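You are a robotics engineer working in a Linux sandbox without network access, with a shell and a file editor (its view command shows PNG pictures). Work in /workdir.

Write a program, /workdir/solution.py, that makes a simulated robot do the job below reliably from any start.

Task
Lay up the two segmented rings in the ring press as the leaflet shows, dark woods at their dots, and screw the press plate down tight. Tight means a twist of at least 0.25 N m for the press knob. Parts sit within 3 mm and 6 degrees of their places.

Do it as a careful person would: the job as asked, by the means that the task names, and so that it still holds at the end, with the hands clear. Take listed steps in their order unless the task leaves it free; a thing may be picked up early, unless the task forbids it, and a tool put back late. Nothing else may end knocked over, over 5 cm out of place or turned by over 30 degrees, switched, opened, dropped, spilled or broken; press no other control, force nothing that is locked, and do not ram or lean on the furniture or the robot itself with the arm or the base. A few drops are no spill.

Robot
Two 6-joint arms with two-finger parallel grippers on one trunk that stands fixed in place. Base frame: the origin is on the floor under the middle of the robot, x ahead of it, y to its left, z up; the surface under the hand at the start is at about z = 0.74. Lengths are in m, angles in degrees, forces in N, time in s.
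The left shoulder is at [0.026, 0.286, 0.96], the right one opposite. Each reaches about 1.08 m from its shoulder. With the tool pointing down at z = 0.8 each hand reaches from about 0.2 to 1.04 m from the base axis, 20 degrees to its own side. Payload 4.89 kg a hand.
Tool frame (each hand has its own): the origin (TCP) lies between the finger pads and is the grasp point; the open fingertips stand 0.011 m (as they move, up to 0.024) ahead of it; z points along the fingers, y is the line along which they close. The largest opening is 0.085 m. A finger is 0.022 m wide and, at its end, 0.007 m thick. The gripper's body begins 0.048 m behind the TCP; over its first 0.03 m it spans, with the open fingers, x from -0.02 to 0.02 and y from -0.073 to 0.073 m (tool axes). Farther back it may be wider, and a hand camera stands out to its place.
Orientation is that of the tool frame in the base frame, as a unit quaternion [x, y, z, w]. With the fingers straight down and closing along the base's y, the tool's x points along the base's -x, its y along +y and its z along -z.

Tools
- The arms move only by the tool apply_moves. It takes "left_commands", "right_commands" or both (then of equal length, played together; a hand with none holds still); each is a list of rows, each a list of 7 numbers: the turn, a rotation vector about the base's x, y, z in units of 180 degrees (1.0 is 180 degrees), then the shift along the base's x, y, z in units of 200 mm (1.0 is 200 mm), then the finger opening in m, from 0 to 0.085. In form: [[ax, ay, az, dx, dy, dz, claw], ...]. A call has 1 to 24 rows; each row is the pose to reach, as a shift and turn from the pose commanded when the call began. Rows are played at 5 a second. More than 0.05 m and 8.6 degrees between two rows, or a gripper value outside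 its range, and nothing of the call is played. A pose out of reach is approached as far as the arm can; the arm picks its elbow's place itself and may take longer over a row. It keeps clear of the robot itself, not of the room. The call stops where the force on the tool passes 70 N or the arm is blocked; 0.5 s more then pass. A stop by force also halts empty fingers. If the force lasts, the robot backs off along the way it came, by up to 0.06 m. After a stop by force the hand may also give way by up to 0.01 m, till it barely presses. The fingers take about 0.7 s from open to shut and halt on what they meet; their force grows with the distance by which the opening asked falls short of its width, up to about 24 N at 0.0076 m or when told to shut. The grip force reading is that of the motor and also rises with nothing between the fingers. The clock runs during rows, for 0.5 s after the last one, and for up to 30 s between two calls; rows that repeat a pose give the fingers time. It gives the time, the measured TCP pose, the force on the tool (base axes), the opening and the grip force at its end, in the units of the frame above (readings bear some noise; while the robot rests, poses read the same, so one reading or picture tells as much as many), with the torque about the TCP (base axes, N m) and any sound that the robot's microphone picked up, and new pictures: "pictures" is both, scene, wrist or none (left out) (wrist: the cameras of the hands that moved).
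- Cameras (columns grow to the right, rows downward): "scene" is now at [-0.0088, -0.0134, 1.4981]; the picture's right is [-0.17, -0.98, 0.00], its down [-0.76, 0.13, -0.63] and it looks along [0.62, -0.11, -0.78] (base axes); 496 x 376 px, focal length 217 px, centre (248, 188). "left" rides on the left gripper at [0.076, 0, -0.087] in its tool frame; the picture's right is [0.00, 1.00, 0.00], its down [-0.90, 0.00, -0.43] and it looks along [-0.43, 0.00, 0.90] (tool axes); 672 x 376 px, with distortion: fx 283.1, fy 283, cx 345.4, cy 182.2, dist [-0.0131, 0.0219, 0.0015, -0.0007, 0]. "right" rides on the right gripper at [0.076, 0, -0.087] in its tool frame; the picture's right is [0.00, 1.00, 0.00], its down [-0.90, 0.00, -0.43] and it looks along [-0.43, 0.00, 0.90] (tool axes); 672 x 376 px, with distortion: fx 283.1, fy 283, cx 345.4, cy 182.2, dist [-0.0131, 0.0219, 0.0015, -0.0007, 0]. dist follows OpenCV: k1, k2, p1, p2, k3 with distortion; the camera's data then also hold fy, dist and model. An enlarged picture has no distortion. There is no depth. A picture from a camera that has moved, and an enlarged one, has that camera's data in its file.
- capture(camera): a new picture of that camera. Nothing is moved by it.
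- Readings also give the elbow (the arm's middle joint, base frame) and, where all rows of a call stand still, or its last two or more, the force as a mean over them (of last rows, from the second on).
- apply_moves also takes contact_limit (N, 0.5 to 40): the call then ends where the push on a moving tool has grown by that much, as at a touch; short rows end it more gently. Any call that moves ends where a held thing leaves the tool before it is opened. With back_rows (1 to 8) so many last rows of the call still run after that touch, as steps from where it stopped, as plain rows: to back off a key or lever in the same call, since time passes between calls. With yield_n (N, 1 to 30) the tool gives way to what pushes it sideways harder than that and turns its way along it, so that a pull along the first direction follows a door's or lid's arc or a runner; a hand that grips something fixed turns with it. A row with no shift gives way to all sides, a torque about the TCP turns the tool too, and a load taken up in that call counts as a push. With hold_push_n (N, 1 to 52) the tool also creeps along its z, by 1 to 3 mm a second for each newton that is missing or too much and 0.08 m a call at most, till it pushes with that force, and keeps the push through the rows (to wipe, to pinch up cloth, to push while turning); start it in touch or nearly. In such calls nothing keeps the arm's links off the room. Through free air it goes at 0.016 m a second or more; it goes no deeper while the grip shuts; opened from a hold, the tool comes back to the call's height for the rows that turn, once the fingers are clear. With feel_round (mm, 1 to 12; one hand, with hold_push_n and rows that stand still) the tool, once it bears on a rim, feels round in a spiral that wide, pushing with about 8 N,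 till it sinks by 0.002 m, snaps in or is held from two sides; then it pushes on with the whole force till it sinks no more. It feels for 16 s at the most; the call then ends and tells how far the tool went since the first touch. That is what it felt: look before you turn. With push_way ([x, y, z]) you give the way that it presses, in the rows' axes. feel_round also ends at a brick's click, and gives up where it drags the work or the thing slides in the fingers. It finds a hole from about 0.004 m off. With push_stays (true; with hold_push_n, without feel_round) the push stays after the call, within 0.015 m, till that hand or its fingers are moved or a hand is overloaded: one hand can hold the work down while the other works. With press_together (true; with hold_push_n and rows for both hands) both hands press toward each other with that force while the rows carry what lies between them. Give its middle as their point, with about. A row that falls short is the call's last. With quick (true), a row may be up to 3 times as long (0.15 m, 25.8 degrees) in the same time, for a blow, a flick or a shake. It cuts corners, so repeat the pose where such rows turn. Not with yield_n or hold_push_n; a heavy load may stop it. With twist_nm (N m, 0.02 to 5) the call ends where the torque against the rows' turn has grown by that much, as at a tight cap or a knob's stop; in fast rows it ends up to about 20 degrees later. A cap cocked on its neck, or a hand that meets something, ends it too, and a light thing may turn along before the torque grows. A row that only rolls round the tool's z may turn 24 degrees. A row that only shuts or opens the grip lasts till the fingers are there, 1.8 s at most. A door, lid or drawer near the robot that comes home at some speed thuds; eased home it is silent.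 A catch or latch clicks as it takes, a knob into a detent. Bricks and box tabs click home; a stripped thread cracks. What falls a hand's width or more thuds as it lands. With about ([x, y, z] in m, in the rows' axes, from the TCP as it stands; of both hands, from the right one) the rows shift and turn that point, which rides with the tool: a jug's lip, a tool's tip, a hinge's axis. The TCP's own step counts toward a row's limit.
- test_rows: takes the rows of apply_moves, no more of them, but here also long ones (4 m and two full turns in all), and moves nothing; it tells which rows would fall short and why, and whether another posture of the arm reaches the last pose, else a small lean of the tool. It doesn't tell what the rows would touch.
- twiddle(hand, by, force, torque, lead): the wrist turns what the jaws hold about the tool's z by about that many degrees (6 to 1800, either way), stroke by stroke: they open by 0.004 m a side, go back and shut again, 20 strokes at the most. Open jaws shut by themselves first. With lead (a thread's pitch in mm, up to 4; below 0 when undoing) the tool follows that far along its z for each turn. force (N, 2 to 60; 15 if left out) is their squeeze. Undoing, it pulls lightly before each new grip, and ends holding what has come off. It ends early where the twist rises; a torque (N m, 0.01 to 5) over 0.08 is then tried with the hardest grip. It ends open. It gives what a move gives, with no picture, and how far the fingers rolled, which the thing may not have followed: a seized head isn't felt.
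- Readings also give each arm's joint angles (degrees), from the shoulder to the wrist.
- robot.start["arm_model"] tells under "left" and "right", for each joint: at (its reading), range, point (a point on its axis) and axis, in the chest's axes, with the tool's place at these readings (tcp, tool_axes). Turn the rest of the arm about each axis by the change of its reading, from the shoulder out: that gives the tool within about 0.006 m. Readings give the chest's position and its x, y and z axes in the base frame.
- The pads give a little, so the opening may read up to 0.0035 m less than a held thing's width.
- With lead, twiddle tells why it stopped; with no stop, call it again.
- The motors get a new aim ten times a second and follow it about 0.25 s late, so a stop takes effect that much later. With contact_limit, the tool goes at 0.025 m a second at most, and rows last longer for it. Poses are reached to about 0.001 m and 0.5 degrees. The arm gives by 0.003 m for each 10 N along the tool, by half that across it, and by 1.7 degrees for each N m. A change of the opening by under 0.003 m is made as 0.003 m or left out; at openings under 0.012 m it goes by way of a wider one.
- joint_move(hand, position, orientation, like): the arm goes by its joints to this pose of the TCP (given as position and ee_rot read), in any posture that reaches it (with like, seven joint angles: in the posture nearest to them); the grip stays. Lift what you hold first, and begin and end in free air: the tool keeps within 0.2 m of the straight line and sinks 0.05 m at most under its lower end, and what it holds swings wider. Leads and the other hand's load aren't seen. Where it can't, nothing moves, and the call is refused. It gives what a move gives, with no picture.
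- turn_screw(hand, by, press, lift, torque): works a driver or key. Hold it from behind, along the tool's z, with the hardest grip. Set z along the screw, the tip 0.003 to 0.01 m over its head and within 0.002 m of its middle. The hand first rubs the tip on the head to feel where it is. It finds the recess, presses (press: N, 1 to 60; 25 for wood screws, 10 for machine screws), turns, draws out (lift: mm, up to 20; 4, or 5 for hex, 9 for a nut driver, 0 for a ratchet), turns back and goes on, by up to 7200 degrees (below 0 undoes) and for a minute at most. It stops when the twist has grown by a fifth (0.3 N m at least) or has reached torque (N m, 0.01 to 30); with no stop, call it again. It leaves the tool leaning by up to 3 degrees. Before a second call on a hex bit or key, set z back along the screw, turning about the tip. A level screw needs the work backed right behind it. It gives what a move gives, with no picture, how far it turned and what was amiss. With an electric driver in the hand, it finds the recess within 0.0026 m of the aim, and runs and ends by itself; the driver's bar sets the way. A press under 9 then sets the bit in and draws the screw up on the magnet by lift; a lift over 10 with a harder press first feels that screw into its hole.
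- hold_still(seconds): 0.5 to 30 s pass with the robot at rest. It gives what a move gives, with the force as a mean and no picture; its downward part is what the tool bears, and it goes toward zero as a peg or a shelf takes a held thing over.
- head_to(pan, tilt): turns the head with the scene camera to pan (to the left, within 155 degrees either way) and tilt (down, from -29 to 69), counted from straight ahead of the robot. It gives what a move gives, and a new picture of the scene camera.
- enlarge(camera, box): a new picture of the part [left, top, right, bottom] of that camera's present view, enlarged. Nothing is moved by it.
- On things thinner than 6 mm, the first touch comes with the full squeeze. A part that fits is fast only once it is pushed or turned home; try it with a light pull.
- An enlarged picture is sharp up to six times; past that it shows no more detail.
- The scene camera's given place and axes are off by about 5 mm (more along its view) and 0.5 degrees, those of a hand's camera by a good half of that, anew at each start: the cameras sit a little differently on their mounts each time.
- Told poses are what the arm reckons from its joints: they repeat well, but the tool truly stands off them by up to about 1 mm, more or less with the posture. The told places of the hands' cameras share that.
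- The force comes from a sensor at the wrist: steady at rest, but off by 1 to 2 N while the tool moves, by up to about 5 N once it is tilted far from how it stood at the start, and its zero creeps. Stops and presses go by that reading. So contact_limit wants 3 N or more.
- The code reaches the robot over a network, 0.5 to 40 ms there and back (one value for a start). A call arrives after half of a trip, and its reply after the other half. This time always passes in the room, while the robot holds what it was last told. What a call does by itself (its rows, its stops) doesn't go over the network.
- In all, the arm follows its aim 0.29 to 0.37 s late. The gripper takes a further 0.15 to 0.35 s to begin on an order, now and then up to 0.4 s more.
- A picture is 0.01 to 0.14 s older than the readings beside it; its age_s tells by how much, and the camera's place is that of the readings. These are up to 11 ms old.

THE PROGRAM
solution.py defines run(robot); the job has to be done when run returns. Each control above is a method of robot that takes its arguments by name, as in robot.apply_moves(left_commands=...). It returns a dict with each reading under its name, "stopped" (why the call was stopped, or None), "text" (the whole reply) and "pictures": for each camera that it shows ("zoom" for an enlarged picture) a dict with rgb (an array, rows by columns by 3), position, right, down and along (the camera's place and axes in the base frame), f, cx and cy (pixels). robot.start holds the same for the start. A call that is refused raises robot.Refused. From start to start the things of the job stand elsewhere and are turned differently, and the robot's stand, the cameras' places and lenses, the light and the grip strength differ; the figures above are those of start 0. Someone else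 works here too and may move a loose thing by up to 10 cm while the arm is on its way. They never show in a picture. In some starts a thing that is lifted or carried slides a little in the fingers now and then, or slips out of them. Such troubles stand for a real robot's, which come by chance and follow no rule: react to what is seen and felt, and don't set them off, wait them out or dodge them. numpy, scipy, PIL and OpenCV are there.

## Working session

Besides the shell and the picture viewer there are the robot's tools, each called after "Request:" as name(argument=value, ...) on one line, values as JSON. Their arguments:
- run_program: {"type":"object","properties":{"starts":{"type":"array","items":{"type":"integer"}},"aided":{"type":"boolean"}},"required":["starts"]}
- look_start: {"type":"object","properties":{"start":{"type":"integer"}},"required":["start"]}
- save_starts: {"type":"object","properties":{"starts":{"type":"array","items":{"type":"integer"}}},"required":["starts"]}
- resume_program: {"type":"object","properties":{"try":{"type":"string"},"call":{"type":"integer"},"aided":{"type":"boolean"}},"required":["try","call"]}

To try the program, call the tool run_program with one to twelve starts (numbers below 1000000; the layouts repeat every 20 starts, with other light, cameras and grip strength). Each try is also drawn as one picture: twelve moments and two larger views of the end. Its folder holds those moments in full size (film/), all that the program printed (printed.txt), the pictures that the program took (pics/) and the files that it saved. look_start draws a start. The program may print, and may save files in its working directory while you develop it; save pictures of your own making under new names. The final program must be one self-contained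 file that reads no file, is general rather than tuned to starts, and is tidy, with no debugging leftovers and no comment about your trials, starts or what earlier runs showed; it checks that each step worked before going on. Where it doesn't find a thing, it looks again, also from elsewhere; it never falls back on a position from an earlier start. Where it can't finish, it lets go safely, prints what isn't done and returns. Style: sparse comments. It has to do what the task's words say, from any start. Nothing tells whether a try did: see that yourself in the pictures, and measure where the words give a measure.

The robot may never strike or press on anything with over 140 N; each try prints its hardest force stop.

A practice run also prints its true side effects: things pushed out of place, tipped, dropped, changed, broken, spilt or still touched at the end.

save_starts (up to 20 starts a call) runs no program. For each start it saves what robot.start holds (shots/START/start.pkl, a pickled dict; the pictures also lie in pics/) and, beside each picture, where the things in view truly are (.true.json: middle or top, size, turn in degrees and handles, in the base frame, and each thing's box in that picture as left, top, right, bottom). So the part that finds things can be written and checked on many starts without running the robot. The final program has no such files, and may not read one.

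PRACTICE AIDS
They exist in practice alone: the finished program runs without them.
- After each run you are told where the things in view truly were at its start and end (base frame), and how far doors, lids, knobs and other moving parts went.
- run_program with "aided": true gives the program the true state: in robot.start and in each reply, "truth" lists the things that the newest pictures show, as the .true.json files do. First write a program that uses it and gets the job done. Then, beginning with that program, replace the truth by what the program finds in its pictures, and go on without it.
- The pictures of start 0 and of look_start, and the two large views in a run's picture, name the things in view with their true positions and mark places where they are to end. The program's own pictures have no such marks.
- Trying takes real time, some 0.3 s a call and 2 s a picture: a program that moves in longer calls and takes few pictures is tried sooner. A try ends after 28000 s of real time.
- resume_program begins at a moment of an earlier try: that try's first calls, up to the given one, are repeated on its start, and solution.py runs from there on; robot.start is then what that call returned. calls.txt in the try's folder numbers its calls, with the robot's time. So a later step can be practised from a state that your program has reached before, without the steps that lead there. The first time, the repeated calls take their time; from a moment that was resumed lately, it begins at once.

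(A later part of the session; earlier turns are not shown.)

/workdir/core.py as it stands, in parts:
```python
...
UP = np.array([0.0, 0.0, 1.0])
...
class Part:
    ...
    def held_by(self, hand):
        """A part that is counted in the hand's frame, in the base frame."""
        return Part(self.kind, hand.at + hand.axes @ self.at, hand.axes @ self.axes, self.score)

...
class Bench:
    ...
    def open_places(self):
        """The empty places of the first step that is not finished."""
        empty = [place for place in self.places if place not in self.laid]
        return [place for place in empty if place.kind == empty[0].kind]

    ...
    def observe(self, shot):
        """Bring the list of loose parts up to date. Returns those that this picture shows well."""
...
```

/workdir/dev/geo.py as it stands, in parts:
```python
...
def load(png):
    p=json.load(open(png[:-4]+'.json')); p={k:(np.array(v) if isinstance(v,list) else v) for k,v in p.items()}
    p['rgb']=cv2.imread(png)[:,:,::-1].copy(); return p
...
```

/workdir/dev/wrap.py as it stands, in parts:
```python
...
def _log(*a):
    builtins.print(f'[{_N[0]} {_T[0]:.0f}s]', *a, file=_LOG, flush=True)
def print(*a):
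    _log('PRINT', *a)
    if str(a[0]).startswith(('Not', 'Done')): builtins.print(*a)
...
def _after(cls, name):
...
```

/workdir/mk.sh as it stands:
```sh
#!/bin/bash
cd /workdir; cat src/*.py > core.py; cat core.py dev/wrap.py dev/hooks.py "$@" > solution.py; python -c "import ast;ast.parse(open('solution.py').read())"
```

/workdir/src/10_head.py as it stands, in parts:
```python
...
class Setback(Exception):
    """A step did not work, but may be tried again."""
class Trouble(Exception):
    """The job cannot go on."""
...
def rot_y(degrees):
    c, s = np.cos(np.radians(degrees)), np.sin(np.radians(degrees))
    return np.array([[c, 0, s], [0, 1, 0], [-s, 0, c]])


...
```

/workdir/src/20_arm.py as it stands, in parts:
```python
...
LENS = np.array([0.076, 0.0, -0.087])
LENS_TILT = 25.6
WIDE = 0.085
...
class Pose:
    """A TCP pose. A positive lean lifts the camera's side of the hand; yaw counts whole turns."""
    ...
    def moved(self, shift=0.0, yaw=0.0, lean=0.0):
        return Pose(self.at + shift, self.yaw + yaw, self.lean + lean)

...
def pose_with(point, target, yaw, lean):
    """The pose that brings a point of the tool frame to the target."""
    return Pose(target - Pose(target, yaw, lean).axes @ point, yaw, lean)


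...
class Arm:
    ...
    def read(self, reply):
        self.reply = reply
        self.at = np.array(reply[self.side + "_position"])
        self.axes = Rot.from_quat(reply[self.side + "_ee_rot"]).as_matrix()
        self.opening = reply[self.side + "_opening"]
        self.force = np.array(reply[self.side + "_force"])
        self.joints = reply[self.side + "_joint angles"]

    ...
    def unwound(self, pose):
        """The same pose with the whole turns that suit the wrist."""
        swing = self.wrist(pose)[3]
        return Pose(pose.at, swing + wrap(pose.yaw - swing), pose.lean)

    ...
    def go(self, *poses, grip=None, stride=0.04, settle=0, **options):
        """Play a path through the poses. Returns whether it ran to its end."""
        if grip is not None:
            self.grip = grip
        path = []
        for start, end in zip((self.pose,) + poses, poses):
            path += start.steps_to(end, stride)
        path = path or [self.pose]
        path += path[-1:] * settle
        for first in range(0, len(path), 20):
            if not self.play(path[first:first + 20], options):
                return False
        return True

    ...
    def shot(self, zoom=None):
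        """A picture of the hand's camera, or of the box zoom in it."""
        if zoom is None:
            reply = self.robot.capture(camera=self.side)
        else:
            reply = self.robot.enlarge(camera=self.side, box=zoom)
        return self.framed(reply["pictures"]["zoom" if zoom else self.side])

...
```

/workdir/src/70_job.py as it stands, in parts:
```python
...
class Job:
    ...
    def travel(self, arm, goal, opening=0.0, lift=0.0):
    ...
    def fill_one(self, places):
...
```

```bash
cd /workdir && cat src/70_job.py; cat dev/wrap.py dev/hooks.py dev/sum.sh
```

```text
# ---------------------------------------------------------------- the job

TOUCH = 4.0
TIGHT_NM = 0.45
SETBACKS_ALLOWED = 30


class Job:
    def __init__(self, robot):
        self.robot = robot
        self.arms = [Arm(robot, side) for side in ("left", "right")]
        self.bench = self.planner = self.busy = None
        self.held = None

    def do(self):
        self.get_bearings()
        setbacks = 0
        while self.bench.open_places():
            try:
                self.fill_one(self.bench.open_places())
            except Setback as setback:
                setbacks += 1
                print("Trying again:", setback)
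                if setbacks > SETBACKS_ALLOWED:
                    raise Trouble(setback)

    # Getting about

    def move(self, arm, *poses, **options):
        """Arm.go, with a check that what the hand held is still there."""
        arrived = arm.go(*poses, **options)
        if self.held and (arm.opening < self.width - 0.008 or "left" in (arm.reply["stopped"] or "").split(":")[-1]):
            kind, self.held = self.held.kind, None
            raise Trouble(f"a {kind} slipped out")
        return arrived

    def travel(self, arm, goal, opening=0.0, lift=0.0):
        if self.busy not in (None, arm):
            self.park()
        self.busy = arm
        top = arm.pose.at[2] + lift
        for _ in range(3):
            start = arm.pose.level(max(top, arm.pose.at[2]))
            way = self.planner.route(arm, start, goal, max(opening, arm.opening), self.held)
            if self.move(arm, start, *way, grip=opening, settle=1):
                return
        raise Setback("the arm did not get through")

    def park(self):
        self.travel(self.busy, self.busy.home, self.busy.grip)
        self.busy = None

    # Looking

    def get_bearings(self):
        self.chart_from(self.find_press())
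        for arm in self.arms:
            arm.go(arm.home)
        shots, presses = [], []
        for arm in self.arms:
            overview = self.overview(arm)
            presses.append(self.calibrate(arm, overview))
            shots += overview
        self.chart_from(np.mean(presses, 0))
        self.take_in(shots)

    def chart_from(self, press):
        self.bench = Bench(press)
        self.planner = Planner(self.bench, self.arms)

    def take_in(self, shots):
        for shot in shots:
            self.bench.observe(shot)
        self.bench.chart(shots)

    def find_press(self):
        picture = self.robot.start["pictures"]["scene"]
        for pan, tilt in ((0, 45), (20, 40), (-20, 40), (0, 55), (0, 30)):
            score, press = spot_press(Shot(picture))
            if score > 0.55:
                return press
            picture = self.robot.head_to(pan=pan, tilt=tilt)["pictures"]["scene"]
        raise Trouble("the ring press was not found")

    def overview(self, arm, aside=0.17, ahead=0.0):
        shots = []
        for x, lean in ((-0.21, 22), (-0.12, 12), (-0.02, 3), (0.06, -12)):
            eye = self.bench.centre + [x + ahead, arm.sign * aside, 0.29]
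            self.travel(arm, pose_with(LENS, eye, 0, lean), 0.0)
            shots.append(arm.shot())
        return shots

    def calibrate(self, arm, overview):
        """Find how the hand's camera sits, from pictures of the press. Returns the press's pose."""
        centre = self.bench.centre
        for extra in (0, 25, -25):
            shots = []
            for yaw, lean in ((-20, -20), (60, 15), (-110, 15), (-20, 10)):
                poses = [Pose(centre, arm.sign * (yaw + extra), share * lean) for share in (1, 0.5, 0)]
                poses = [pose_with(LENS, centre - 0.25 * pose.axes @ rot_y(8 - LENS_TILT)[:, 2], *pose.angles)
                         for pose in poses]
                self.travel(arm, max(poses, key=lambda pose: min(arm.slack(pose), 0.02)), WIDE)
                shots.append(arm.shot())
            press, mount, score = calibrate(shots, overview)
            if score > 0.7:
                arm.mount = mount
                return press
        raise Trouble(f"the {arm.side} camera did not show the press clearly")

    def press_in(self, shot, hidden):
        """How far the press seems to stand from its charted place in this picture."""
        bench = self.bench
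        mask = shot.stencil([bench.rod.corners] + [solid for part in hidden for solid in part.solids()], 0.002)
        press, score = fit_press(shot, bench.press, [0.002, 0.002, 0.0007, 0.3], (5, 4, 3, 2, 2), mask)
        return (press - bench.press)[:3] * (score > 0.5)

    def search(self, kind):
        """Look over the whole table again, from other places each time."""
        for aside, ahead in ((0.17, 0.0), (0.27, -0.05), (0.05, 0.04)):
            for arm in sorted(self.arms, key=lambda arm: arm is not self.busy):
                self.take_in(self.overview(arm, aside, ahead))
                if any(part.kind == kind for part in self.bench.loose):
                    return
        raise Trouble(f"no loose {kind} was found")

    # Taking

    def fill_one(self, places):
        kind = places[0].kind
        parts = [part for part in self.bench.loose if part.kind == kind]
        if not parts:
            return self.search(kind)
        parts.sort(key=lambda part: (part.score < SURE, flat_distance(part.at, self.bench.centre)))
        parts = parts[:len(places)]
        direct = self.planner.direct(parts, places, self.busy)
        plan = direct or self.planner.relay(parts, self.busy)
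        if plan is None:
            raise Trouble(f"there is no room to take a {kind}")
        self.planner.tried.append((plan.arm, plan.part.at, plan.grasp.pose.yaw))
        self.take(plan)
        place = min(places, key=lambda place: flat_distance(place.at, plan.target.at))
        if not direct:
            self.set_aside(plan)
        elif kind in LAYUP:
            self.lay(plan, place)
        elif kind == "knob":
            self.screw(plan, place)
        else:
            self.slip_over_rod(plan, place)

    def take(self, plan):
        arm, bench, kind = plan.arm, self.bench, plan.part.kind
        self.travel(arm, plan.grasp.pose.moved(LOOK_RISE * UP), plan.opening)
        found = [part for part in bench.observe(arm.shot())
                 if part.kind == kind and flat_distance(part.at, plan.part.at) < 0.012]
        if not found:
            bench.loose = [part for part in bench.loose if part is not plan.part]
            raise Setback(f"a {kind} is not where it was")
        part = found[0]
        turn = wrap(part.yaw - plan.part.yaw, {"knob": 60, "plate": 1, "washer": 1}.get(kind, 360))
        part.axes = rot_z(plan.part.yaw + turn)
        grasp = Grasp(carried(plan.grasp.pose, plan.part, part), plan.grasp.width, 0)
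        cost, opening = self.planner.taking(arm, part, grasp)
        if abs(turn) > 10 or cost == np.inf:
            raise Setback(f"a {kind} lies otherwise than it seemed")
        above = grasp.pose.moved(LOOK_RISE * UP)
        arm.go(above, grip=opening)
        if not arm.go(grasp.pose, contact_limit=TOUCH + 1):
            arm.go(arm.pose.level(above.at[2]))
            raise Setback("the fingers met something")
        arm.go(grip=0.0)
        if not -0.004 < arm.opening - grasp.width < 0.005:
            arm.go(grip=opening)
            arm.go(above)
            raise Setback(f"the grip on a {kind} failed")
        bench.loose.remove(part)
        self.held, self.width = part.within(arm), arm.opening
        self.held.at[1] = 0.0 if grasp.width < 0.05 else self.held.at[1]

    def look_at_held(self, arm, shot):
        guess = self.held.held_by(arm)
        across, closing = heading(arm.pose.yaw), arm.axes[:, 1]
        freedoms = [[*0.003 * across, 0, 0, 0], [*0.0004 * closing, 0, 0, 0], [*0.0005 * UP, 0, 0, 0],
                    [0, 0, 0, *1.0 * closing], [0, 0, 0, *(3 if guess.kind == "knob" else 0.5) * UP]]
        part = fit_part(shot, guess, freedoms, (7, 5, 3, 2, 2))
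        if part.score > 0.5:
            self.held = part.within(arm)
        return part

    # Putting down

    def seat_pose(self, arm, target):
        return arm.unwound(carried(arm.pose, self.held.held_by(arm.pose), target))

    def line_up(self, arm, target, shift):
        """Bring the held part to the shift from its target, by sight. Returns the hand's pose at the seat."""
        hover = self.seat_pose(arm, target).moved(shift)
        self.travel(arm, hover, lift=np.clip(hover.at[2] - arm.pose.at[2], 0, 0.05))
        shot = arm.shot()
        seen = self.look_at_held(arm, shot)
        seat = self.seat_pose(arm, target).moved(self.press_in(shot, [seen] + self.bench.parts()))
        self.move(arm, seat.moved(shift))
        return seat

    def let_go(self, arm, spare=LET_GO):
        self.held = None
        arm.go(grip=self.width + spare)
        arm.go(arm.pose.moved(0.04 * UP))

    def lay(self, plan, place):
        arm, shifts = plan.arm, way_in(place)
        for _ in range(3):
            seat = self.line_up(arm, place, shifts[0])
            self.move(arm, *(seat.moved(shift) for shift in shifts[1:]), seat.moved(-0.0025 * UP), contact_limit=TOUCH)
            if arm.at[2] - seat.at[2] < 0.013:
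                break
            self.move(arm, arm.pose.level(seat.at[2] + LOOK_RISE))
        else:
            self.set_aside(plan)
        if arm.at[2] - seat.at[2] > 0.002:
            inward = seat.moved(-0.0008 * place.axes[:, 0])
            raised = arm.pose.moved(0.002 * UP)
            self.move(arm, raised, inward.level(raised.at[2]))
            self.move(arm, inward.moved(-0.0025 * UP), contact_limit=TOUCH + 2)
        print("seat", place.kind, (arm.at - seat.at) * 1000)
        self.let_go(arm)
        self.bench.laid[place] = place
        self.inspect(arm, [other for other in self.bench.laid if other.at[2] == place.at[2]])

    def inspect(self, arm, places):
        shot, bench = arm.shot(), self.bench
        offset = self.press_in(shot, bench.parts())
        rod = shot.stencil([bench.rod.corners], 0.002)
        for place in places:
            part = settle_on_edges(shot, bench.laid[place].moved(offset), 0.002, rod).moved(-offset)
            print("  inspect", place.kind, ((part.at - place.at) @ place.axes * 1000).round(1), round(wrap(part.yaw - place.yaw), 1), round(part.score, 2))
            if part.score > 0.6:
                bench.laid[place] = part

    def onto_rod(self, arm, target, depth):
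        """Lower the held part over the rod's tip by depth. Returns the hand's pose at the seat."""
        tip = self.bench.centre[2] + ROD_H - target.at[2]
        for _ in range(3):
            seat = self.line_up(arm, target, (tip + 0.006) * UP)
            goal = seat.moved((tip - depth) * UP)
            self.move(arm, goal.moved(-0.002 * UP), stride=0.01, contact_limit=TOUCH + 2)
            if arm.at[2] - goal.at[2] > min(0.003, depth / 2):
                self.move(arm, settle=2, hold_push_n=6, feel_round=4, push_way=[0, 0, -1])
                arm.resync()
            print("seat", target.kind, (arm.at - goal.at) * 1000)
            if arm.at[2] - goal.at[2] < min(0.003, depth / 2):
                return seat
            self.move(arm, arm.pose.level(seat.at[2] + tip + 0.006))
        raise Trouble(f"the {target.kind} did not go over the rod")

    def slip_over_rod(self, plan, place):
        self.onto_rod(plan.arm, plan.target, self.bench.centre[2] + ROD_H - place.at[2])
        self.let_go(plan.arm, 0.012)
        self.bench.laid[place] = place
        self.inspect(plan.arm, [place])

    def screw(self, plan, place):
        arm = plan.arm
        self.onto_rod(arm, plan.target, 0.003)
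        self.move(arm, arm.pose.moved(yaw=-2 * WIND_BACK), hold_push_n=4)
        arm.resync()
        before = arm.at[2]
        self.move(arm, arm.pose.moved(0.0045 * UP), settle=1)
        print("pull", (arm.at[2] - before) * 1000, arm.force)
        self.move(arm, arm.pose.moved(-0.003 * UP))
        self.held = None
        for _ in range(8):
            arm.read(self.robot.twiddle(hand=arm.side, by=900, lead=PITCH_MM, torque=TIGHT_NM))
            arm.resync()
            if arm.opening < 0.03:
                raise Trouble("the knob fell off")
            if arm.reply["stopped"] and self.feels_tight(arm):
                break
        arm.go(arm.pose.moved(0.04 * UP), grip=0.06)
        self.bench.laid[place] = place
        self.inspect(arm, [place])

    def feels_tight(self, arm):
        arm.go(grip=0.0)
        twists = []
        while len(twists) < 10 and (len(twists) < 3 or np.mean(twists[-3:]) < 0.36):
            arm.go(arm.pose.moved(yaw=-2.5), settle=2)
            twists.append(arm.reply[arm.side + "_torque"][2])
        print("twists", twists)
        arm.go(grip=0.06)
        return np.mean(twists[-3:]) >= 0.36

    def set_aside(self, plan):
        arm = plan.arm
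        seat = self.seat_pose(arm, plan.target)
        self.travel(arm, seat.moved(0.04 * UP), lift=0.04)
        self.move(arm, seat.moved(-0.002 * UP), contact_limit=TOUCH)
        self.let_go(arm, 0.012)
        self.bench.observe(arm.shot())


def run(robot):
    job = Job(robot)
    try:
        job.do()
        job.park()
    except (Trouble, Setback, robot.Refused) as trouble:
        print("Not finished:", trouble)


# ======== development wrapper ========
import builtins, traceback, pickle, os, time as _time
np.set_printoptions(precision=4, suppress=True, linewidth=200)
_LOG = open('log.txt', 'w'); _N = [0]; _T = [0.0]; _TRUTH = [None]; _PIC = [0]; _JOB = [None]
def _log(*a):
    builtins.print(f'[{_N[0]} {_T[0]:.0f}s]', *a, file=_LOG, flush=True)
def print(*a):
    _log('PRINT', *a)
    if str(a[0]).startswith(('Not', 'Done')): builtins.print(*a)
class _Proxy:
    def __init__(self, r): self._r = r
    def __getattr__(self, name):
        f = getattr(self._r, name)
        if name in ('start', 'Refused'): return f
        def call(**k):
            r = f(**k); _N[0] += 1; _T[0] = r.get('t', _T[0])
            if r.get('truth'): _TRUTH[0] = r['truth']
            if name not in ('capture', 'enlarge'):
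                side = k.get('hand') or ('left' if 'left_commands' in k else 'right')
                opts = {a: (len(b) if a.endswith('commands') else b) for a, b in k.items()}
                extra = [l for l in r['text'].splitlines() if not l.startswith(('t:', 'left_', 'right_', 'chest', 'head pan', 'left joints', 'right joints'))]
                _log('  .', name, opts, np.array(r[side + '_position']), 'F', np.round(r[side + '_force'], 1), 'o', r[side + '_opening'], '|', r['stopped'], '|', ' / '.join(extra)[:600])
            return r
        return call
def _overlay(shot, pts, tag, mask=None):
    im = np.clip(shot.rgb[:, :, ::-1], 0, 255).astype(np.uint8); im = cv2.resize(im, None, fx=2, fy=2)
    uv = shot.project(pts); ok = shot.sees(uv, mask)
    for u, o in zip(uv, ok): cv2.circle(im, tuple(((u + 0.5) * 2 - 0.5).round().astype(int).tolist()), 1, (0, 255, 0) if o else (0, 0, 255), -1)
    cv2.imwrite(f'ov_{_N[0]:04d}_{tag}.jpg', im)
def _mm(v): return np.round(np.asarray(v) * 1000, 1)
def _desc(p): return f'{p.kind} {_mm(p.at)} yaw {p.yaw:.1f} tilt {p.tilt:.1f} s {p.score:.2f}'
def _after(cls, name):
    def deco(hook):
        orig = getattr(cls, name)
        def f(*a, **k):
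            r = orig(*a, **k)
            try: hook(r, *a, **k)
            except Exception: _log(traceback.format_exc())
            return r
        setattr(cls, name, f)
    return deco
def _before(cls, name):
    def deco(hook):
        orig = getattr(cls, name)
        def f(*a, **k):
            try: hook(*a, **k)
            except Exception: _log(traceback.format_exc())
            return orig(*a, **k)
        setattr(cls, name, f)
    return deco
def _true_near(p):
    T = _TRUTH[0]
    if not T: return ''
    T = T['things'] if isinstance(T, dict) else T
    t = min(T, key=lambda t: np.linalg.norm(np.array(t['centre']) - p.middle))
    return f" true-est {_mm(np.array(t['centre']) - p.middle)} {wrap(t['yaw'] - p.yaw):.1f}"
@_after(Job, 'calibrate')
def _(r, job, arm, ov): _log('calibrated', arm.side, r, arm.mount)
@_after(Job, 'take_in')
def _(r, job, shots): _log('loose', ' '.join(f'{p.kind[:3]}{p.score:.2f}' for p in sorted(job.bench.loose, key=lambda p: p.kind)))
@_before(Job, 'take')
def _(job, plan):
    _log('TAKE', plan.arm.side, _desc(plan.part), f'cost {plan.cost:.1f} lean {plan.grasp.pose.lean} yaw {plan.grasp.pose.yaw:.0f} open {plan.opening:.3f} ->', _desc(plan.target))
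    pickle.dump(dict(press=job.bench.press, mounts=[a.mount for a in job.arms], loose=[(p.kind, p.at, p.axes, p.score) for p in job.bench.loose],
         laid=[(job.bench.places.index(k), p.kind, p.at, p.axes, p.score) for k, p in job.bench.laid.items()], clutter=job.bench.clutter.astype(np.float16), on_table=job.bench.on_table, bare=job.bench.bare,
         busy=job.busy and job.busy.side), open(f'state_{_N[0]:04d}.pkl', 'wb'))
@_after(Job, 'look_at_held')
def _(r, job, arm, shot, *a):
    _log('held', _desc(r), 'tool', _mm(job.held.at), _true_near(r) if r.kind in LAYUP else ''); _overlay(shot, r.to_base(r.edges(shot.at)[:, 0]), 'held')
@_before(Job, 'look_at_held')
def _(job, arm, shot, *a): _log('held before', _mm(job.held.at))
_fp = fit_press
def fit_press(shot, guess, spread, reaches, mask=None):
    r = _fp(shot, guess, spread, reaches, mask); _log('press', _mm((r[0] - guess)[:3]), round(r[0][3] - guess[3], 2), 'score', round(r[1], 2)); return r
_init = Job.__init__
def _job_init(self, robot): _init(self, robot); _JOB[0] = self
Job.__init__ = _job_init
_run = run
def run(robot):
    t0 = _time.process_time()
    try: _run(_Proxy(robot))
    except Exception: _log(traceback.format_exc()); builtins.print(traceback.format_exc()[-700:])
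    _log('END cpu', _time.process_time() - t0)
    b = _JOB[0].bench
    if b: pickle.dump(dict(press=b.press), open('end.pkl', 'wb'))
#!/bin/bash
for d in "$@"; do echo "== $d $(tail -1 $d/log.txt)"; grep -E 'PRINT (Try|Not|Done|pull|twists)|Traceback|Error' $d/log.txt | cut -c1-220
grep '  \. ' $d/log.txt | grep -vE '\| None \| $|changed by as much as was asked|fingers rolled|it sank and bears' | cut -c1-420 | head -${N:-8}; done
```

View /workdir/start0/pics/000_scene.png

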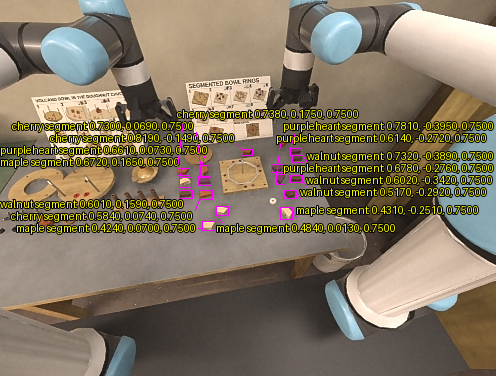

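```bash
cd /workdir && ls runs; ls runs/015_start5 | head -30; dev/sum.sh runs/015_start*; cat runs/015_start5/printed.txt | tail -5
```

```text
002_start1
003_start0
004_start0
005_start0
006_start0
007_start0
008_start0
009_start4
009_start8
010_start0
011_start0
012_start0
013_start0
014_start0
015_start1
015_start2
015_start3
015_start4
015_start5
015_start6
calls.txt
end.pkl
film
film.png
log.txt
ov_0044_held.jpg
ov_0056_held.jpg
ov_0068_held.jpg
ov_0081_held.jpg
ov_0094_held.jpg
ov_0109_held.jpg
ov_0123_held.jpg
ov_0147_held.jpg
ov_0159_held.jpg
ov_0171_held.jpg
ov_0183_held.jpg
ov_0196_held.jpg
ov_0209_held.jpg
ov_0222_held.jpg
ov_0236_held.jpg
ov_0248_held.jpg
ov_0262_held.jpg
ov_0274_held.jpg
ov_0288_held.jpg
pics
printed.txt
solution.py
state_0037.pkl
state_0049.pkl
state_0061.pkl
== runs/015_start1 [19 26s] END cpu 2.02758087
[19 26s] PRINT Not finished: 0.0853 is not a number from 0 to 0.085
== runs/015_start2 [85 145s] END cpu 11.752488694
[85 145s] PRINT Not finished: a walnut slipped out
[85 145s]   . apply_moves {'left_commands': 15} [0.5575 0.1753 0.8241] F [-1.7  2.1 -0.4] o 0.0 | stopped in row 4 (left hand): the held thing left the tool; the commanded pose is now the measured one | stopped in row 4 (left hand): the held thing left the tool; the commanded pose is now the measured one
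== runs/015_start3 [37 57s] END cpu 4.009602698999999
[37 57s] PRINT Not finished: the left camera did not show the press clearly
== runs/015_start4 [19 27s] END cpu 2.068790089
[19 27s] PRINT Not finished: 0.0853 is not a number from 0 to 0.085
== runs/015_start5 [305 642s] END cpu 21.615737284
[293 471s] PRINT pull 0.0 [-0.6  2.5 -6.6]
[301 637s] PRINT twists [0.54, 0.58, 0.69]
== runs/015_start6 [19 26s] END cpu 2.02051657
[19 26s] PRINT Not finished: 0.0851 is not a number from 0 to 0.085
```

```bash
cd /workdir && python - <<'E'
import re
p='src/70_job.py'; s=open(p).read()
s=s.replace('''            try:
                self.fill_one(self.bench.open_places())
            except Setback as setback:''','''            try:
                if self.lost:
                    self.retrieve()
                self.fill_one(self.bench.open_places())
            except Setback as setback:''')
s=s.replace("        self.held = None\n\n    def do","        self.held = self.lost = None\n\n    def do")
s=s.replace('''        if self.held and (arm.opening < self.width - 0.008 or "left" in (arm.reply["stopped"] or "").split(":")[-1]):
            kind, self.held = self.held.kind, None
            raise Trouble(f"a {kind} slipped out")
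''','''        if self.held and (arm.opening < self.width - 0.008 or "left the tool" in (arm.reply["stopped"] or "")):
            self.lost, self.held = self.held.held_by(arm), None
            raise Setback(f"a {self.lost.kind} slipped out")
''')
s=s.replace('''    # Taking
''','''    def retrieve(self):
        arm, lost, self.lost = self.busy, self.lost, None
        arm.go(arm.pose.moved(0.05 * UP), grip=0.04)
        spot = np.append(lost.at[:2], self.bench.table)
        for yaw in (0, 70, -70):
            pose = arm.unwound(Pose(spot, yaw, 0))
            pose = pose_with(LENS, spot - 0.25 * pose.axes @ rot_y(8 - LENS_TILT)[:, 2], *pose.angles)
            self.travel(arm, pose, WIDE)
            self.bench.observe(arm.shot())

    # Taking
''')
s=s.replace("TIGHT_NM = 0.45","TIGHT_NM = 0.40")
open(p,'w').write(s)
p='src/20_arm.py'; s=open(p).read()
s=s.replace("            self.grip = grip\n","            self.grip = min(grip, WIDE)\n")
open(p,'w').write(s)
E
cat >> dev/hooks.py <<'E'
@_after(Job, 'retrieve')
def _(r, job):
    _log('retrieved; loose', ' '.join(f'{p.kind[:3]}{p.score:.2f}' for p in sorted(job.bench.loose, key=lambda p: p.kind)))
    if _TRUTH[0]: _log('truth', [(t['name'][:6], t['centre'], t['size'], t['yaw']) for t in (_TRUTH[0]['things'] if isinstance(_TRUTH[0], dict) else _TRUTH[0])])
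E
./mk.sh; ls shots/0; python -c "
import json,glob
f=sorted(glob.glob('shots/0/pics/*scene*.true.json')+glob.glob('shots/0/*scene*.true.json'))[0]
d=json.load(open(f)); 
print(type(d)); T=d['things'] if isinstance(d,dict) else d
print([k for k in d] if isinstance(d,dict) else '')
for t in T[:2]+T[-4:]: print(t)
"
```

```text
pics
start.pkl
<class 'dict'>
['time_s', 'things']
{'name': 'walnut segment', 'centre': [0.517, -0.292, 0.75], 'size': [0.026, 0.051, 0.02], 'yaw': 1.0, 'tilt': 0, 'foot_top_z': [0.74, 0.76], 'box': [284, 190, 296, 198]}
{'name': 'walnut segment', 'centre': [0.732, -0.389, 0.75], 'size': [0.026, 0.051, 0.02], 'yaw': 177.0, 'tilt': 0, 'foot_top_z': [0.74, 0.76], 'box': [292, 155, 303, 162]}
{'name': 'cherry segment', 'centre': [0.584, 0.074, 0.75], 'size': [0.026, 0.056, 0.02], 'yaw': -173.0, 'tilt': 0, 'foot_top_z': [0.74, 0.76], 'box': [199, 190, 212, 199]}
{'name': 'cherry segment', 'centre': [0.819, -0.149, 0.75], 'size': [0.026, 0.056, 0.02], 'yaw': -15.0, 'tilt': 0, 'foot_top_z': [0.74, 0.76], 'box': [241, 149, 252, 155]}
{'name': 'cherry segment', 'centre': [0.73, 0.069, 0.75], 'size': [0.026, 0.056, 0.02], 'yaw': 103.0, 'tilt': 0, 'foot_top_z': [0.74, 0.76], 'box': [200, 165, 209, 176]}
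{'name': 'cherry segment', 'centre': [0.738, 0.175, 0.75], 'size': [0.026, 0.056, 0.02], 'yaw': -10.0, 'tilt': 0, 'foot_top_z': [0.74, 0.76], 'box': [177, 168, 189, 175]}
```

Request:
run_program(starts=[1,2,3,4,6,7,9,10], aided=true)

```text
start 1: the program ran to its end; ended at 679 s after 319 calls; force stops 0; side effects: none; picture: runs/016_start1/film.png
truly, at the start (base frame, m): walnut segment middle [0.509, -0.053, 0.75], turned -98.0 degrees; walnut segment middle [0.694, -0.206, 0.75], turned 153.0 degrees; walnut segment middle [0.511, 0.304, 0.75], turned 36.0 degrees; walnut segment middle [0.608, -0.207, 0.75], turned 164.0 degrees; maple segment middle [0.52, 0.103, 0.75], turned 107.0 degrees; maple segment middle [0.673, 0.35, 0.75], turned -139.0 degrees; maple segment middle [0.414, -0.156, 0.75], turned 172.0 degrees; maple segment middle [0.391, 0.244, 0.75], turned -150.0 degrees; purpleheart segment middle [0.671, 0.226, 0.75], turned 153.0 degrees; purpleheart segment middle [0.683, -0.129, 0.75], turned 5.0 degrees; purpleheart segment middle [0.588, -0.118, 0.75], turned -177.0 degrees; purpleheart segment middle [0.785, -0.224, 0.75], turned 140.0 degrees; cherry segment middle [0.524, 0.191, 0.75], turned 164.0 degrees; cherry segment middle [0.754, -0.108, 0.75], turned 177.0 degrees; cherry segment middle [0.732, 0.197, 0.75], turned 178.0 degrees; cherry segment middle [0.735, 0.291, 0.75], turned 2.0 degrees
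truly, at the end (base frame, m): walnut segment middle [0.621, 0.045, 0.768], turned 180.0 degrees; walnut segment middle [0.67, -0.004, 0.768], turned -90.0 degrees; maple segment middle [0.635, 0.01, 0.768], turned -135.0 degrees; purpleheart segment middle [0.691, -0.006, 0.788], turned -68.0 degrees; purpleheart segment middle [0.619, 0.024, 0.788], turned -157.0 degrees; purpleheart segment middle [0.649, 0.095, 0.788], turned 112.0 degrees; cherry segment middle [0.649, -0.006, 0.788], turned -112.0 degrees; cherry segment middle [0.619, 0.067, 0.788], turned 157.0 degrees; press plate middle [0.671, 0.045, 0.813], turned -91.0 degrees; nylon washer middle [0.67, 0.045, 0.832], turned -113.0 degrees; press knob middle [0.67, 0.045, 0.849], turned -87.0 degrees; walnut spacer middle [0.585, 0.475, 0.786], turned -90.0 degrees; walnut spacer middle [0.585, 0.425, 0.786], turned -90.0 degrees; walnut spacer middle [0.585, 0.525, 0.786], turned -90.0 degrees; walnut spacer middle [0.585, 0.575, 0.786], turned -90.0 degrees; peg board middle [0.585, 0.5, 0.754], turned -90.0 degrees

start 2: the program ran to its end; ended at 682 s after 328 calls; force stops 0; side effects: none; picture: runs/016_start2/film.png
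truly, at the start (base frame, m): walnut segment middle [0.45, -0.08, 0.75], turned -144.0 degrees; walnut segment middle [0.674, -0.217, 0.75], turned -159.0 degrees; walnut segment middle [0.585, 0.217, 0.75], turned -8.0 degrees; walnut segment middle [0.504, -0.171, 0.75], turned 33.0 degrees; maple segment middle [0.486, 0.032, 0.75], turned 148.0 degrees; maple segment middle [0.655, 0.323, 0.75], turned -175.0 degrees; maple segment middle [0.353, -0.117, 0.75], turned 47.0 degrees; maple segment middle [0.561, 0.287, 0.75], turned -15.0 degrees; purpleheart segment middle [0.64, 0.212, 0.75], turned 167.0 degrees; purpleheart segment middle [0.533, -0.097, 0.75], turned -1.0 degrees; purpleheart segment middle [0.654, -0.133, 0.75], turned 48.0 degrees; purpleheart segment middle [0.84, -0.082, 0.75], turned 101.0 degrees; cherry segment middle [0.499, 0.196, 0.75], turned -30.0 degrees; cherry segment middle [0.759, -0.096, 0.75], turned 136.0 degrees; cherry segment middle [0.718, 0.215, 0.75], turned -158.0 degrees; cherry segment middle [0.719, 0.335, 0.75], turned 167.0 degrees
truly, at the end (base frame, m): walnut segment middle [0.621, 0.045, 0.768], turned -180.0 degrees; walnut segment middle [0.67, -0.005, 0.768], turned -90.0 degrees; maple segment middle [0.636, 0.01, 0.768], turned -135.0 degrees; purpleheart segment middle [0.649, 0.096, 0.788], turned 113.0 degrees; purpleheart segment middle [0.691, -0.006, 0.788], turned -68.0 degrees; purpleheart segment middle [0.619, 0.023, 0.788], turned -157.0 degrees; cherry segment middle [0.649, -0.006, 0.788], turned -113.0 degrees; cherry segment middle [0.619, 0.066, 0.788], turned 157.0 degrees; cherry segment middle [0.692, 0.096, 0.788], turned 68.0 degrees; press plate middle [0.671, 0.045,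 0.813], turned -88.0 degrees; nylon washer middle [0.67, 0.045, 0.832], turned -141.0 degrees; press knob middle [0.67, 0.045, 0.849], turned -144.0 degrees; walnut spacer middle [0.585, 0.425, 0.786], turned -90.0 degrees; walnut spacer middle [0.585, 0.475, 0.786], turned -90.0 degrees; walnut spacer middle [0.585, 0.525, 0.786], turned -90.0 degrees; walnut spacer middle [0.585, 0.575, 0.786], turned -90.0 degrees

start 3: the program ran to its end; ended at 787 s after 576 calls; force stops 0; side effects: none; picture: runs/016_start3/film.png
truly, at the start (base frame, m): walnut segment middle [0.59, -0.079, 0.75], turned 16.0 degrees; walnut segment middle [0.755, -0.324, 0.75], turned -104.0 degrees; walnut segment middle [0.616, 0.237, 0.75], turned -83.0 degrees; walnut segment middle [0.604, -0.217, 0.75], turned 14.0 degrees; maple segment middle [0.609, 0.043, 0.75], turned -78.0 degrees; maple segment middle [0.753, 0.246, 0.75], turned -172.0 degrees; maple segment middle [0.564, -0.288, 0.75], turned -52.0 degrees; maple segment middle [0.614, 0.124, 0.75], turned 177.0 degrees; purpleheart segment middle [0.762, 0.114, 0.75], turned -174.0 degrees; purpleheart segment middle [0.761, -0.213, 0.75], turned -1.0 degrees; purpleheart segment middle [0.673, -0.211, 0.75], turned 122.0 degrees; purpleheart segment middle [0.837, -0.294, 0.75], turned -164.0 degrees; cherry segment middle [0.68, 0.16, 0.75], turned -128.0 degrees; cherry segment middle [0.844, -0.209, 0.75], turned -27.0 degrees; cherry segment middle [0.926, -0.001, 0.75], turned -176.0 degrees; cherry segment middle [0.808, 0.239, 0.75], turned 169.0 degrees
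truly, at the end (base frame, m): walnut segment middle [0.721, -0.055, 0.768], turned -180.0 degrees; maple segment middle [0.735, -0.021, 0.768], turned 135.0 degrees; purpleheart segment middle [0.749, -0.005, 0.788], turned 112.0 degrees; purpleheart segment middle [0.719, -0.076, 0.788], turned -158.0 degrees; cherry segment middle [0.719, -0.035, 0.788], turned 158.0 degrees; cherry segment middle [0.822, -0.076, 0.788], turned -23.0 degrees; press plate middle [0.77, -0.055, 0.813], turned -113.0 degrees; nylon washer middle [0.96, -0.07, 0.744], turned 22.0 degrees; press knob middle [0.971, -0.139, 0.753], turned 147.0 degrees; ring press leaflet middle [1.128, -0.044, 0.873], turned -90.0 degrees; walnut spacer middle [0.685, 0.475, 0.786], turned -90.0 degrees; walnut spacer middle [0.685, 0.425, 0.786], turned -90.0 degrees; walnut spacer middle [0.685, 0.375, 0.786], turned -90.0 degrees; walnut spacer middle [0.685, 0.325, 0.786], turned -90.0 degrees; peg board middle [0.685, 0.4, 0.754], turned -90.0 degrees
Not finished: a washer is not where it was

start 4: the program ran to its end; ended at 719 s after 326 calls; force stops 0; side effects: none; picture: runs/016_start4/film.png
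truly, at the start (base frame, m): walnut segment middle [0.666, -0.108, 0.75], turned 1.0 degrees; walnut segment middle [0.879, -0.242, 0.75], turned 56.0 degrees; walnut segment middle [0.631, 0.249, 0.75], turned -85.0 degrees; walnut segment middle [0.778, -0.243, 0.75], turned -62.0 degrees; maple segment middle [0.589, 0.12, 0.75], turned -86.0 degrees; maple segment middle [0.771, 0.301, 0.75], turned 102.0 degrees; maple segment middle [0.599, -0.19, 0.75], turned 163.0 degrees; maple segment middle [0.585, 0.184, 0.75], turned -71.0 degrees; purpleheart segment middle [0.782, 0.196, 0.75], turned -175.0 degrees; purpleheart segment middle [0.764, -0.103, 0.75], turned -1.0 degrees; purpleheart segment middle [0.615, 0.0, 0.75], turned -16.0 degrees; purpleheart segment middle [0.892, -0.151, 0.75], turned 26.0 degrees; cherry segment middle [0.73, 0.208, 0.75], turned -170.0 degrees; cherry segment middle [0.833, -0.082, 0.75], turned -113.0 degrees; cherry segment middle [0.828, 0.2, 0.75], turned 173.0 degrees; cherry segment middle [0.832, 0.342, 0.75], turned -5.0 degrees
truly, at the end (base frame, m): walnut segment middle [0.721, 0.045, 0.768], turned 180.0 degrees; walnut segment middle [0.77, -0.004, 0.768], turned -90.0 degrees; maple segment middle [0.736, 0.011, 0.768], turned -135.0 degrees; purpleheart segment middle [0.792, -0.006, 0.788], turned -67.0 degrees; purpleheart segment middle [0.75, 0.094, 0.788], turned 113.0 degrees; purpleheart segment middle [0.719, 0.024, 0.788], turned -158.0 degrees; cherry segment middle [0.749, -0.006, 0.788], turned -112.0 degrees; cherry segment middle [0.719, 0.066, 0.788], turned 158.0 degrees; press plate middle [0.771, 0.045, 0.813], turned 169.0 degrees; nylon washer middle [0.77, 0.045, 0.832], turned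 -121.0 degrees; press knob middle [0.77, 0.045, 0.849], turned -32.0 degrees; walnut spacer middle [0.685, 0.475, 0.786], turned -90.0 degrees; walnut spacer middle [0.685, 0.425, 0.786], turned -90.0 degrees; walnut spacer middle [0.685, 0.525, 0.786], turned -90.0 degrees; walnut spacer middle [0.685, 0.575, 0.786], turned -90.0 degrees; peg board middle [0.685, 0.5, 0.754], turned -90.0 degrees

start 6: the program ran to its end; ended at 645 s after 300 calls; force stops 0; side effects: none; picture: runs/016_start6/film.png
truly, at the start (base frame, m): walnut segment middle [0.449, -0.072, 0.75], turned 99.0 degrees; walnut segment middle [0.487, -0.283, 0.75], turned 165.0 degrees; walnut segment middle [0.476, 0.31, 0.75], turned 5.0 degrees; walnut segment middle [0.562, -0.298, 0.75], turned 179.0 degrees; maple segment middle [0.501, 0.227, 0.75], turned -79.0 degrees; maple segment middle [0.618, 0.237, 0.75], turned 171.0 degrees; maple segment middle [0.418, -0.296, 0.75], turned 100.0 degrees; maple segment middle [0.399, 0.103, 0.75], turned 174.0 degrees; purpleheart segment middle [0.597, 0.141, 0.75], turned -114.0 degrees; purpleheart segment middle [0.611, -0.163, 0.75], turned -10.0 degrees; purpleheart segment middle [0.518, -0.154, 0.75], turned -174.0 degrees; purpleheart segment middle [0.753, -0.209, 0.75], turned 117.0 degrees; cherry segment middle [0.464, 0.148, 0.75], turned -103.0 degrees; cherry segment middle [0.673, -0.155, 0.75], turned 178.0 degrees; cherry segment middle [0.784, 0.047, 0.75], turned 172.0 degrees; cherry segment middle [0.677, 0.176, 0.75], turned -21.0 degrees
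truly, at the end (base frame, m): walnut segment middle [0.62, -0.054, 0.768], turned -90.0 degrees; walnut segment middle [0.571, -0.006, 0.768], turned -180.0 degrees; maple segment middle [0.585, -0.04, 0.768], turned -135.0 degrees; purpleheart segment middle [0.642, -0.056, 0.788], turned -68.0 degrees; purpleheart segment middle [0.599, 0.045, 0.788], turned 113.0 degrees; purpleheart segment middle [0.569, -0.026, 0.788], turned -157.0 degrees; cherry segment middle [0.568, 0.016, 0.788], turned 158.0 degrees; cherry segment middle [0.599, -0.056, 0.788], turned -112.0 degrees; press plate middle [0.621, -0.005, 0.813], turned -110.0 degrees; nylon washer middle [0.62, -0.006, 0.832], turned 58.0 degrees; press knob middle [0.62, -0.005, 0.849], turned -147.0 degrees; walnut spacer middle [0.535, 0.425, 0.786], turned -90.0 degrees; walnut spacer middle [0.535, 0.475, 0.786], turned -90.0 degrees; walnut spacer middle [0.535, 0.375, 0.786], turned -90.0 degrees; walnut spacer middle [0.535, 0.525, 0.786], turned -90.0 degrees; peg board middle [0.535, 0.45, 0.754], turned -90.0 degrees

start 7: the program ran to its end; ended at 615 s after 307 calls; force stops 0; side effects: none; picture: runs/016_start7/film.png
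truly, at the start (base frame, m): walnut segment middle [0.47, 0.13, 0.75], turned -149.0 degrees; walnut segment middle [0.644, -0.067, 0.75], turned -173.0 degrees; walnut segment middle [0.646, 0.386, 0.75], turned -66.0 degrees; walnut segment middle [0.609, -0.149, 0.75], turned -160.0 degrees; maple segment middle [0.509, 0.202, 0.75], turned 133.0 degrees; maple segment middle [0.715, 0.328, 0.75], turned 77.0 degrees; maple segment middle [0.47, -0.143, 0.75], turned 15.0 degrees; maple segment middle [0.493, 0.289, 0.75], turned -101.0 degrees; purpleheart segment middle [0.655, 0.243, 0.75], turned 178.0 degrees; purpleheart segment middle [0.734, -0.091, 0.75], turned -5.0 degrees; purpleheart segment middle [0.564, -0.047, 0.75], turned -21.0 degrees; purpleheart segment middle [0.811, -0.197, 0.75], turned 39.0 degrees; cherry segment middle [0.594, 0.224, 0.75], turned 142.0 degrees; cherry segment middle [0.827, -0.045, 0.75], turned -1.0 degrees; cherry segment middle [0.723, 0.241, 0.75], turned 25.0 degrees; cherry segment middle [0.856, 0.424, 0.75], turned -151.0 degrees
truly, at the end (base frame, m): walnut segment middle [0.621, 0.094, 0.768], turned -180.0 degrees; walnut segment middle [0.67, 0.046, 0.768], turned -90.0 degrees; maple segment middle [0.636, 0.06, 0.768], turned -135.0 degrees; purpleheart segment middle [0.649, 0.146, 0.788], turned 112.0 degrees; purpleheart segment middle [0.619, 0.074, 0.788], turned -157.0 degrees; purpleheart segment middle [0.691, 0.044, 0.788], turned -68.0 degrees; cherry segment middle [0.619, 0.116, 0.788], turned 158.0 degrees; cherry segment middle [0.649, 0.044, 0.788], turned -113.0 degrees; cherry segment middle [0.691, 0.146, 0.788], turned 67.0 degrees; press plate middle [0.67, 0.095, 0.813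], turned -113.0 degrees; nylon washer middle [0.67, 0.095, 0.832], turned -38.0 degrees; press knob middle [0.67, 0.095, 0.849], turned -22.0 degrees; walnut spacer middle [0.585, 0.475, 0.786], turned -90.0 degrees; walnut spacer middle [0.585, 0.525, 0.786], turned -90.0 degrees; walnut spacer middle [0.585, 0.575, 0.786], turned -90.0 degrees; walnut spacer middle [0.585, 0.625, 0.786], turned -90.0 degrees

start 9: the program ran to its end; ended at 649 s after 302 calls; force stops 0; side effects: none; picture: runs/016_start9/film.png
truly, at the start (base frame, m): walnut segment middle [0.506, -0.095, 0.75], turned -80.0 degrees; walnut segment middle [0.787, -0.321, 0.75], turned -178.0 degrees; walnut segment middle [0.6, 0.143, 0.75], turned 72.0 degrees; walnut segment middle [0.54, -0.291, 0.75], turned -118.0 degrees; maple segment middle [0.536, 0.0, 0.75], turned 166.0 degrees; maple segment middle [0.731, 0.128, 0.75], turned -162.0 degrees; maple segment middle [0.502, -0.224, 0.75], turned 52.0 degrees; maple segment middle [0.438, 0.052, 0.75], turned -33.0 degrees; purpleheart segment middle [0.719, 0.053, 0.75], turned -146.0 degrees; purpleheart segment middle [0.753, -0.237, 0.75], turned 90.0 degrees; purpleheart segment middle [0.635, -0.267, 0.75], turned -105.0 degrees; purpleheart segment middle [0.856, -0.322, 0.75], turned -14.0 degrees; cherry segment middle [0.631, 0.088, 0.75], turned -87.0 degrees; cherry segment middle [0.836, -0.237, 0.75], turned 56.0 degrees; cherry segment middle [0.794, 0.056, 0.75], turned 175.0 degrees; cherry segment middle [0.74, 0.189, 0.75], turned 100.0 degrees
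truly, at the end (base frame, m): walnut segment middle [0.72, -0.154, 0.768], turned -90.0 degrees; walnut segment middle [0.671, -0.105, 0.768], turned -180.0 degrees; maple segment middle [0.685, -0.14, 0.768], turned -135.0 degrees; purpleheart segment middle [0.698, -0.054, 0.788], turned 112.0 degrees; purpleheart segment middle [0.741, -0.156, 0.788], turned -67.0 degrees; purpleheart segment middle [0.669, -0.126, 0.788], turned -158.0 degrees; cherry segment middle [0.669, -0.084, 0.788], turned 157.0 degrees; cherry segment middle [0.699, -0.156, 0.788], turned -112.0 degrees; press plate middle [0.721, -0.105, 0.813], turned -123.0 degrees; nylon washer middle [0.72, -0.105, 0.832], turned 24.0 degrees; press knob middle [0.72, -0.105, 0.849], turned -42.0 degrees; walnut spacer middle [0.635, 0.425, 0.786], turned -90.0 degrees; walnut spacer middle [0.635, 0.375, 0.786], turned -90.0 degrees; walnut spacer middle [0.635, 0.325, 0.786], turned -90.0 degrees; walnut spacer middle [0.635, 0.275, 0.786], turned -90.0 degrees; peg board middle [0.635, 0.35, 0.754], turned -90.0 degrees

start 10: the program ran to its end; ended at 740 s after 516 calls; force stops 0; side effects: none; picture: runs/016_start10/film.png
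truly, at the start (base frame, m): walnut segment middle [0.412, 0.054, 0.75], turned -119.0 degrees; walnut segment middle [0.618, -0.228, 0.75], turned 157.0 degrees; walnut segment middle [0.573, 0.314, 0.75], turned -11.0 degrees; walnut segment middle [0.437, -0.185, 0.75], turned 175.0 degrees; maple segment middle [0.473, 0.151, 0.75], turned 112.0 degrees; maple segment middle [0.667, 0.367, 0.75], turned -113.0 degrees; maple segment middle [0.448, -0.099, 0.75], turned -3.0 degrees; maple segment middle [0.455, 0.304, 0.75], turned 62.0 degrees; purpleheart segment middle [0.613, 0.212, 0.75], turned 175.0 degrees; purpleheart segment middle [0.614, -0.113, 0.75], turned 1.0 degrees; purpleheart segment middle [0.522, -0.136, 0.75], turned -159.0 degrees; purpleheart segment middle [0.699, -0.245, 0.75], turned -170.0 degrees; cherry segment middle [0.539, 0.188, 0.75], turned -179.0 degrees; cherry segment middle [0.775, -0.096, 0.75], turned 6.0 degrees; cherry segment middle [0.667, 0.195, 0.75], turned 175.0 degrees; cherry segment middle [0.675, 0.287, 0.75], turned -15.0 degrees
truly, at the end (base frame, m): walnut segment middle [0.669, 0.045, 0.768], turned 0.0 degrees; walnut segment middle [0.62, -0.005, 0.768], turned -90.0 degrees; walnut segment middle [0.571, 0.045, 0.768], turned 180.0 degrees; walnut segment middle [0.62, 0.094, 0.768], turned 90.0 degrees; maple segment middle [0.586, 0.08, 0.768], turned 135.0 degrees; maple segment middle [0.655, 0.08, 0.768], turned 45.0 degrees; maple segment middle [0.586, 0.01, 0.768], turned -135.0 degrees; maple segment middle [0.655, 0.01, 0.768], turned -45.0 degrees; purpleheart segment middle [0.595, 0.18, 0.753], turned 70.0 degrees; purpleheart segment middle [0.671, 0.066, 0.788], turned 22.0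 degrees; purpleheart segment middle [0.642, -0.007, 0.788], turned -68.0 degrees; purpleheart segment middle [0.569, 0.023, 0.788], turned -157.0 degrees; cherry segment middle [0.539, 0.188, 0.75], turned -179.0 degrees; cherry segment middle [0.775, -0.096, 0.75], turned 6.0 degrees; cherry segment middle [0.667, 0.195, 0.75], turned 175.0 degrees; cherry segment middle [0.675, 0.287, 0.75], turned -15.0 degrees
Not finished: a purpleheart is not where it was
```

```bash
cd /workdir && N=6 dev/sum.sh runs/016_start* | cut -c1-300 | awk '{k=$0; sub(/^\[[0-9]+ [0-9]+s\]/,"",k); if(k==p){c++; if(c<3)print} else {c=0; print}; p=k}'
```

```text
== runs/016_start1 [319 679s] END cpu 18.115573120999997
[170 275s] PRINT Trying again: a purpleheart slipped out
[307 505s] PRINT pull 0.0 [ 0.8 -2.3 -5.4]
[315 673s] PRINT twists [0.36, 0.51, 0.47]
[170 275s]   . apply_moves {'left_commands': 13} [ 0.6897 -0.0768  0.832 ] F [-0.3  0.   0.1] o 0.0 | stopped in row 6 (left hand): the held thing left the tool; the commanded pose is now the measured one | stopped in row 6 (left hand): the held thing left the tool; the commanded pose is now the mea
== runs/016_start10 [516 740s] END cpu 55.70829653
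[39 64s] PRINT Trying again: a walnut is not where it was
[189 297s] PRINT Trying again: a purpleheart slipped out
[198 313s] PRINT Trying again: a purpleheart is not where it was
[210 330s] PRINT Trying again: a purpleheart is not where it was
[221 344s] PRINT Trying again: a purpleheart is not where it was
[516 740s] PRINT Not finished: a purpleheart is not where it was
[189 297s]   . apply_moves {'left_commands': 11} [0.599  0.1432 0.835 ] F [ 1.1 -1.5 -1.2] o 0.0 | stopped in row 7 (left hand): the held thing left the tool; the commanded pose is now the measured one | stopped in row 7 (left hand): the held thing left the tool; the commanded pose is now the measur
== runs/016_start2 [328 682s] END cpu 20.807177918
[93 153s] PRINT Trying again: a maple is not where it was
[143 236s] PRINT Trying again: a maple is not where it was
[246 392s] PRINT Trying again: a cherry slipped out
[316 508s] PRINT pull 0.0 [ 5.1 -3.7 -6. ]
[324 676s] PRINT twists [0.54, 0.66, 0.43]
[246 392s]   . apply_moves {'left_commands': 16} [0.641  0.1911 0.8248] F [-0.8  1.4 -0.4] o 0.0 | stopped in row 8 (left hand): the held thing left the tool; the commanded pose is now the measured one | stopped in row 8 (left hand): the held thing left the tool; the commanded pose is now the measur
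== runs/016_start3 [576 787s] END cpu 48.796029993
[276 467s] PRINT Trying again: a washer is not where it was
[286 478s] PRINT Trying again: a washer is not where it was
[296 488s] PRINT Trying again: a washer is not where it was
[576 787s] PRINT Not finished: a washer is not where it was
== runs/016_start4 [326 719s] END cpu 21.284859935
[314 548s] PRINT pull 0.0 [-2.2  2.5 -5. ]
[322 712s] PRINT twists [0.28, 0.53, 0.49]
== runs/016_start6 [300 645s] END cpu 17.156567786
[288 477s] PRINT pull 0.0 [-4.8  3.7 -6.4]
[296 639s] PRINT twists [0.34, 0.44, 0.36]
== runs/016_start7 [307 615s] END cpu 19.656559045999998
[78 122s] PRINT Trying again: a walnut is not where it was
[81 128s] PRINT Trying again: a walnut is not where it was
[110 174s] PRINT Trying again: a maple is not where it was
[113 184s] PRINT Trying again: a maple is not where it was
[295 445s] PRINT pull 0.0 [ 4.7  2.4 -6.4]
[303 610s] PRINT twists [0.32, 0.49, 0.33]
== runs/016_start9 [302 649s] END cpu 18.143544558000002
[116 186s] PRINT Trying again: a maple is not where it was
[118 188s] PRINT Trying again: a maple is not where it was
[290 476s] PRINT pull 0.0 [-3.4  1.1 -4. ]
[298 643s] PRINT twists [0.32, 0.43, 0.42]
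```

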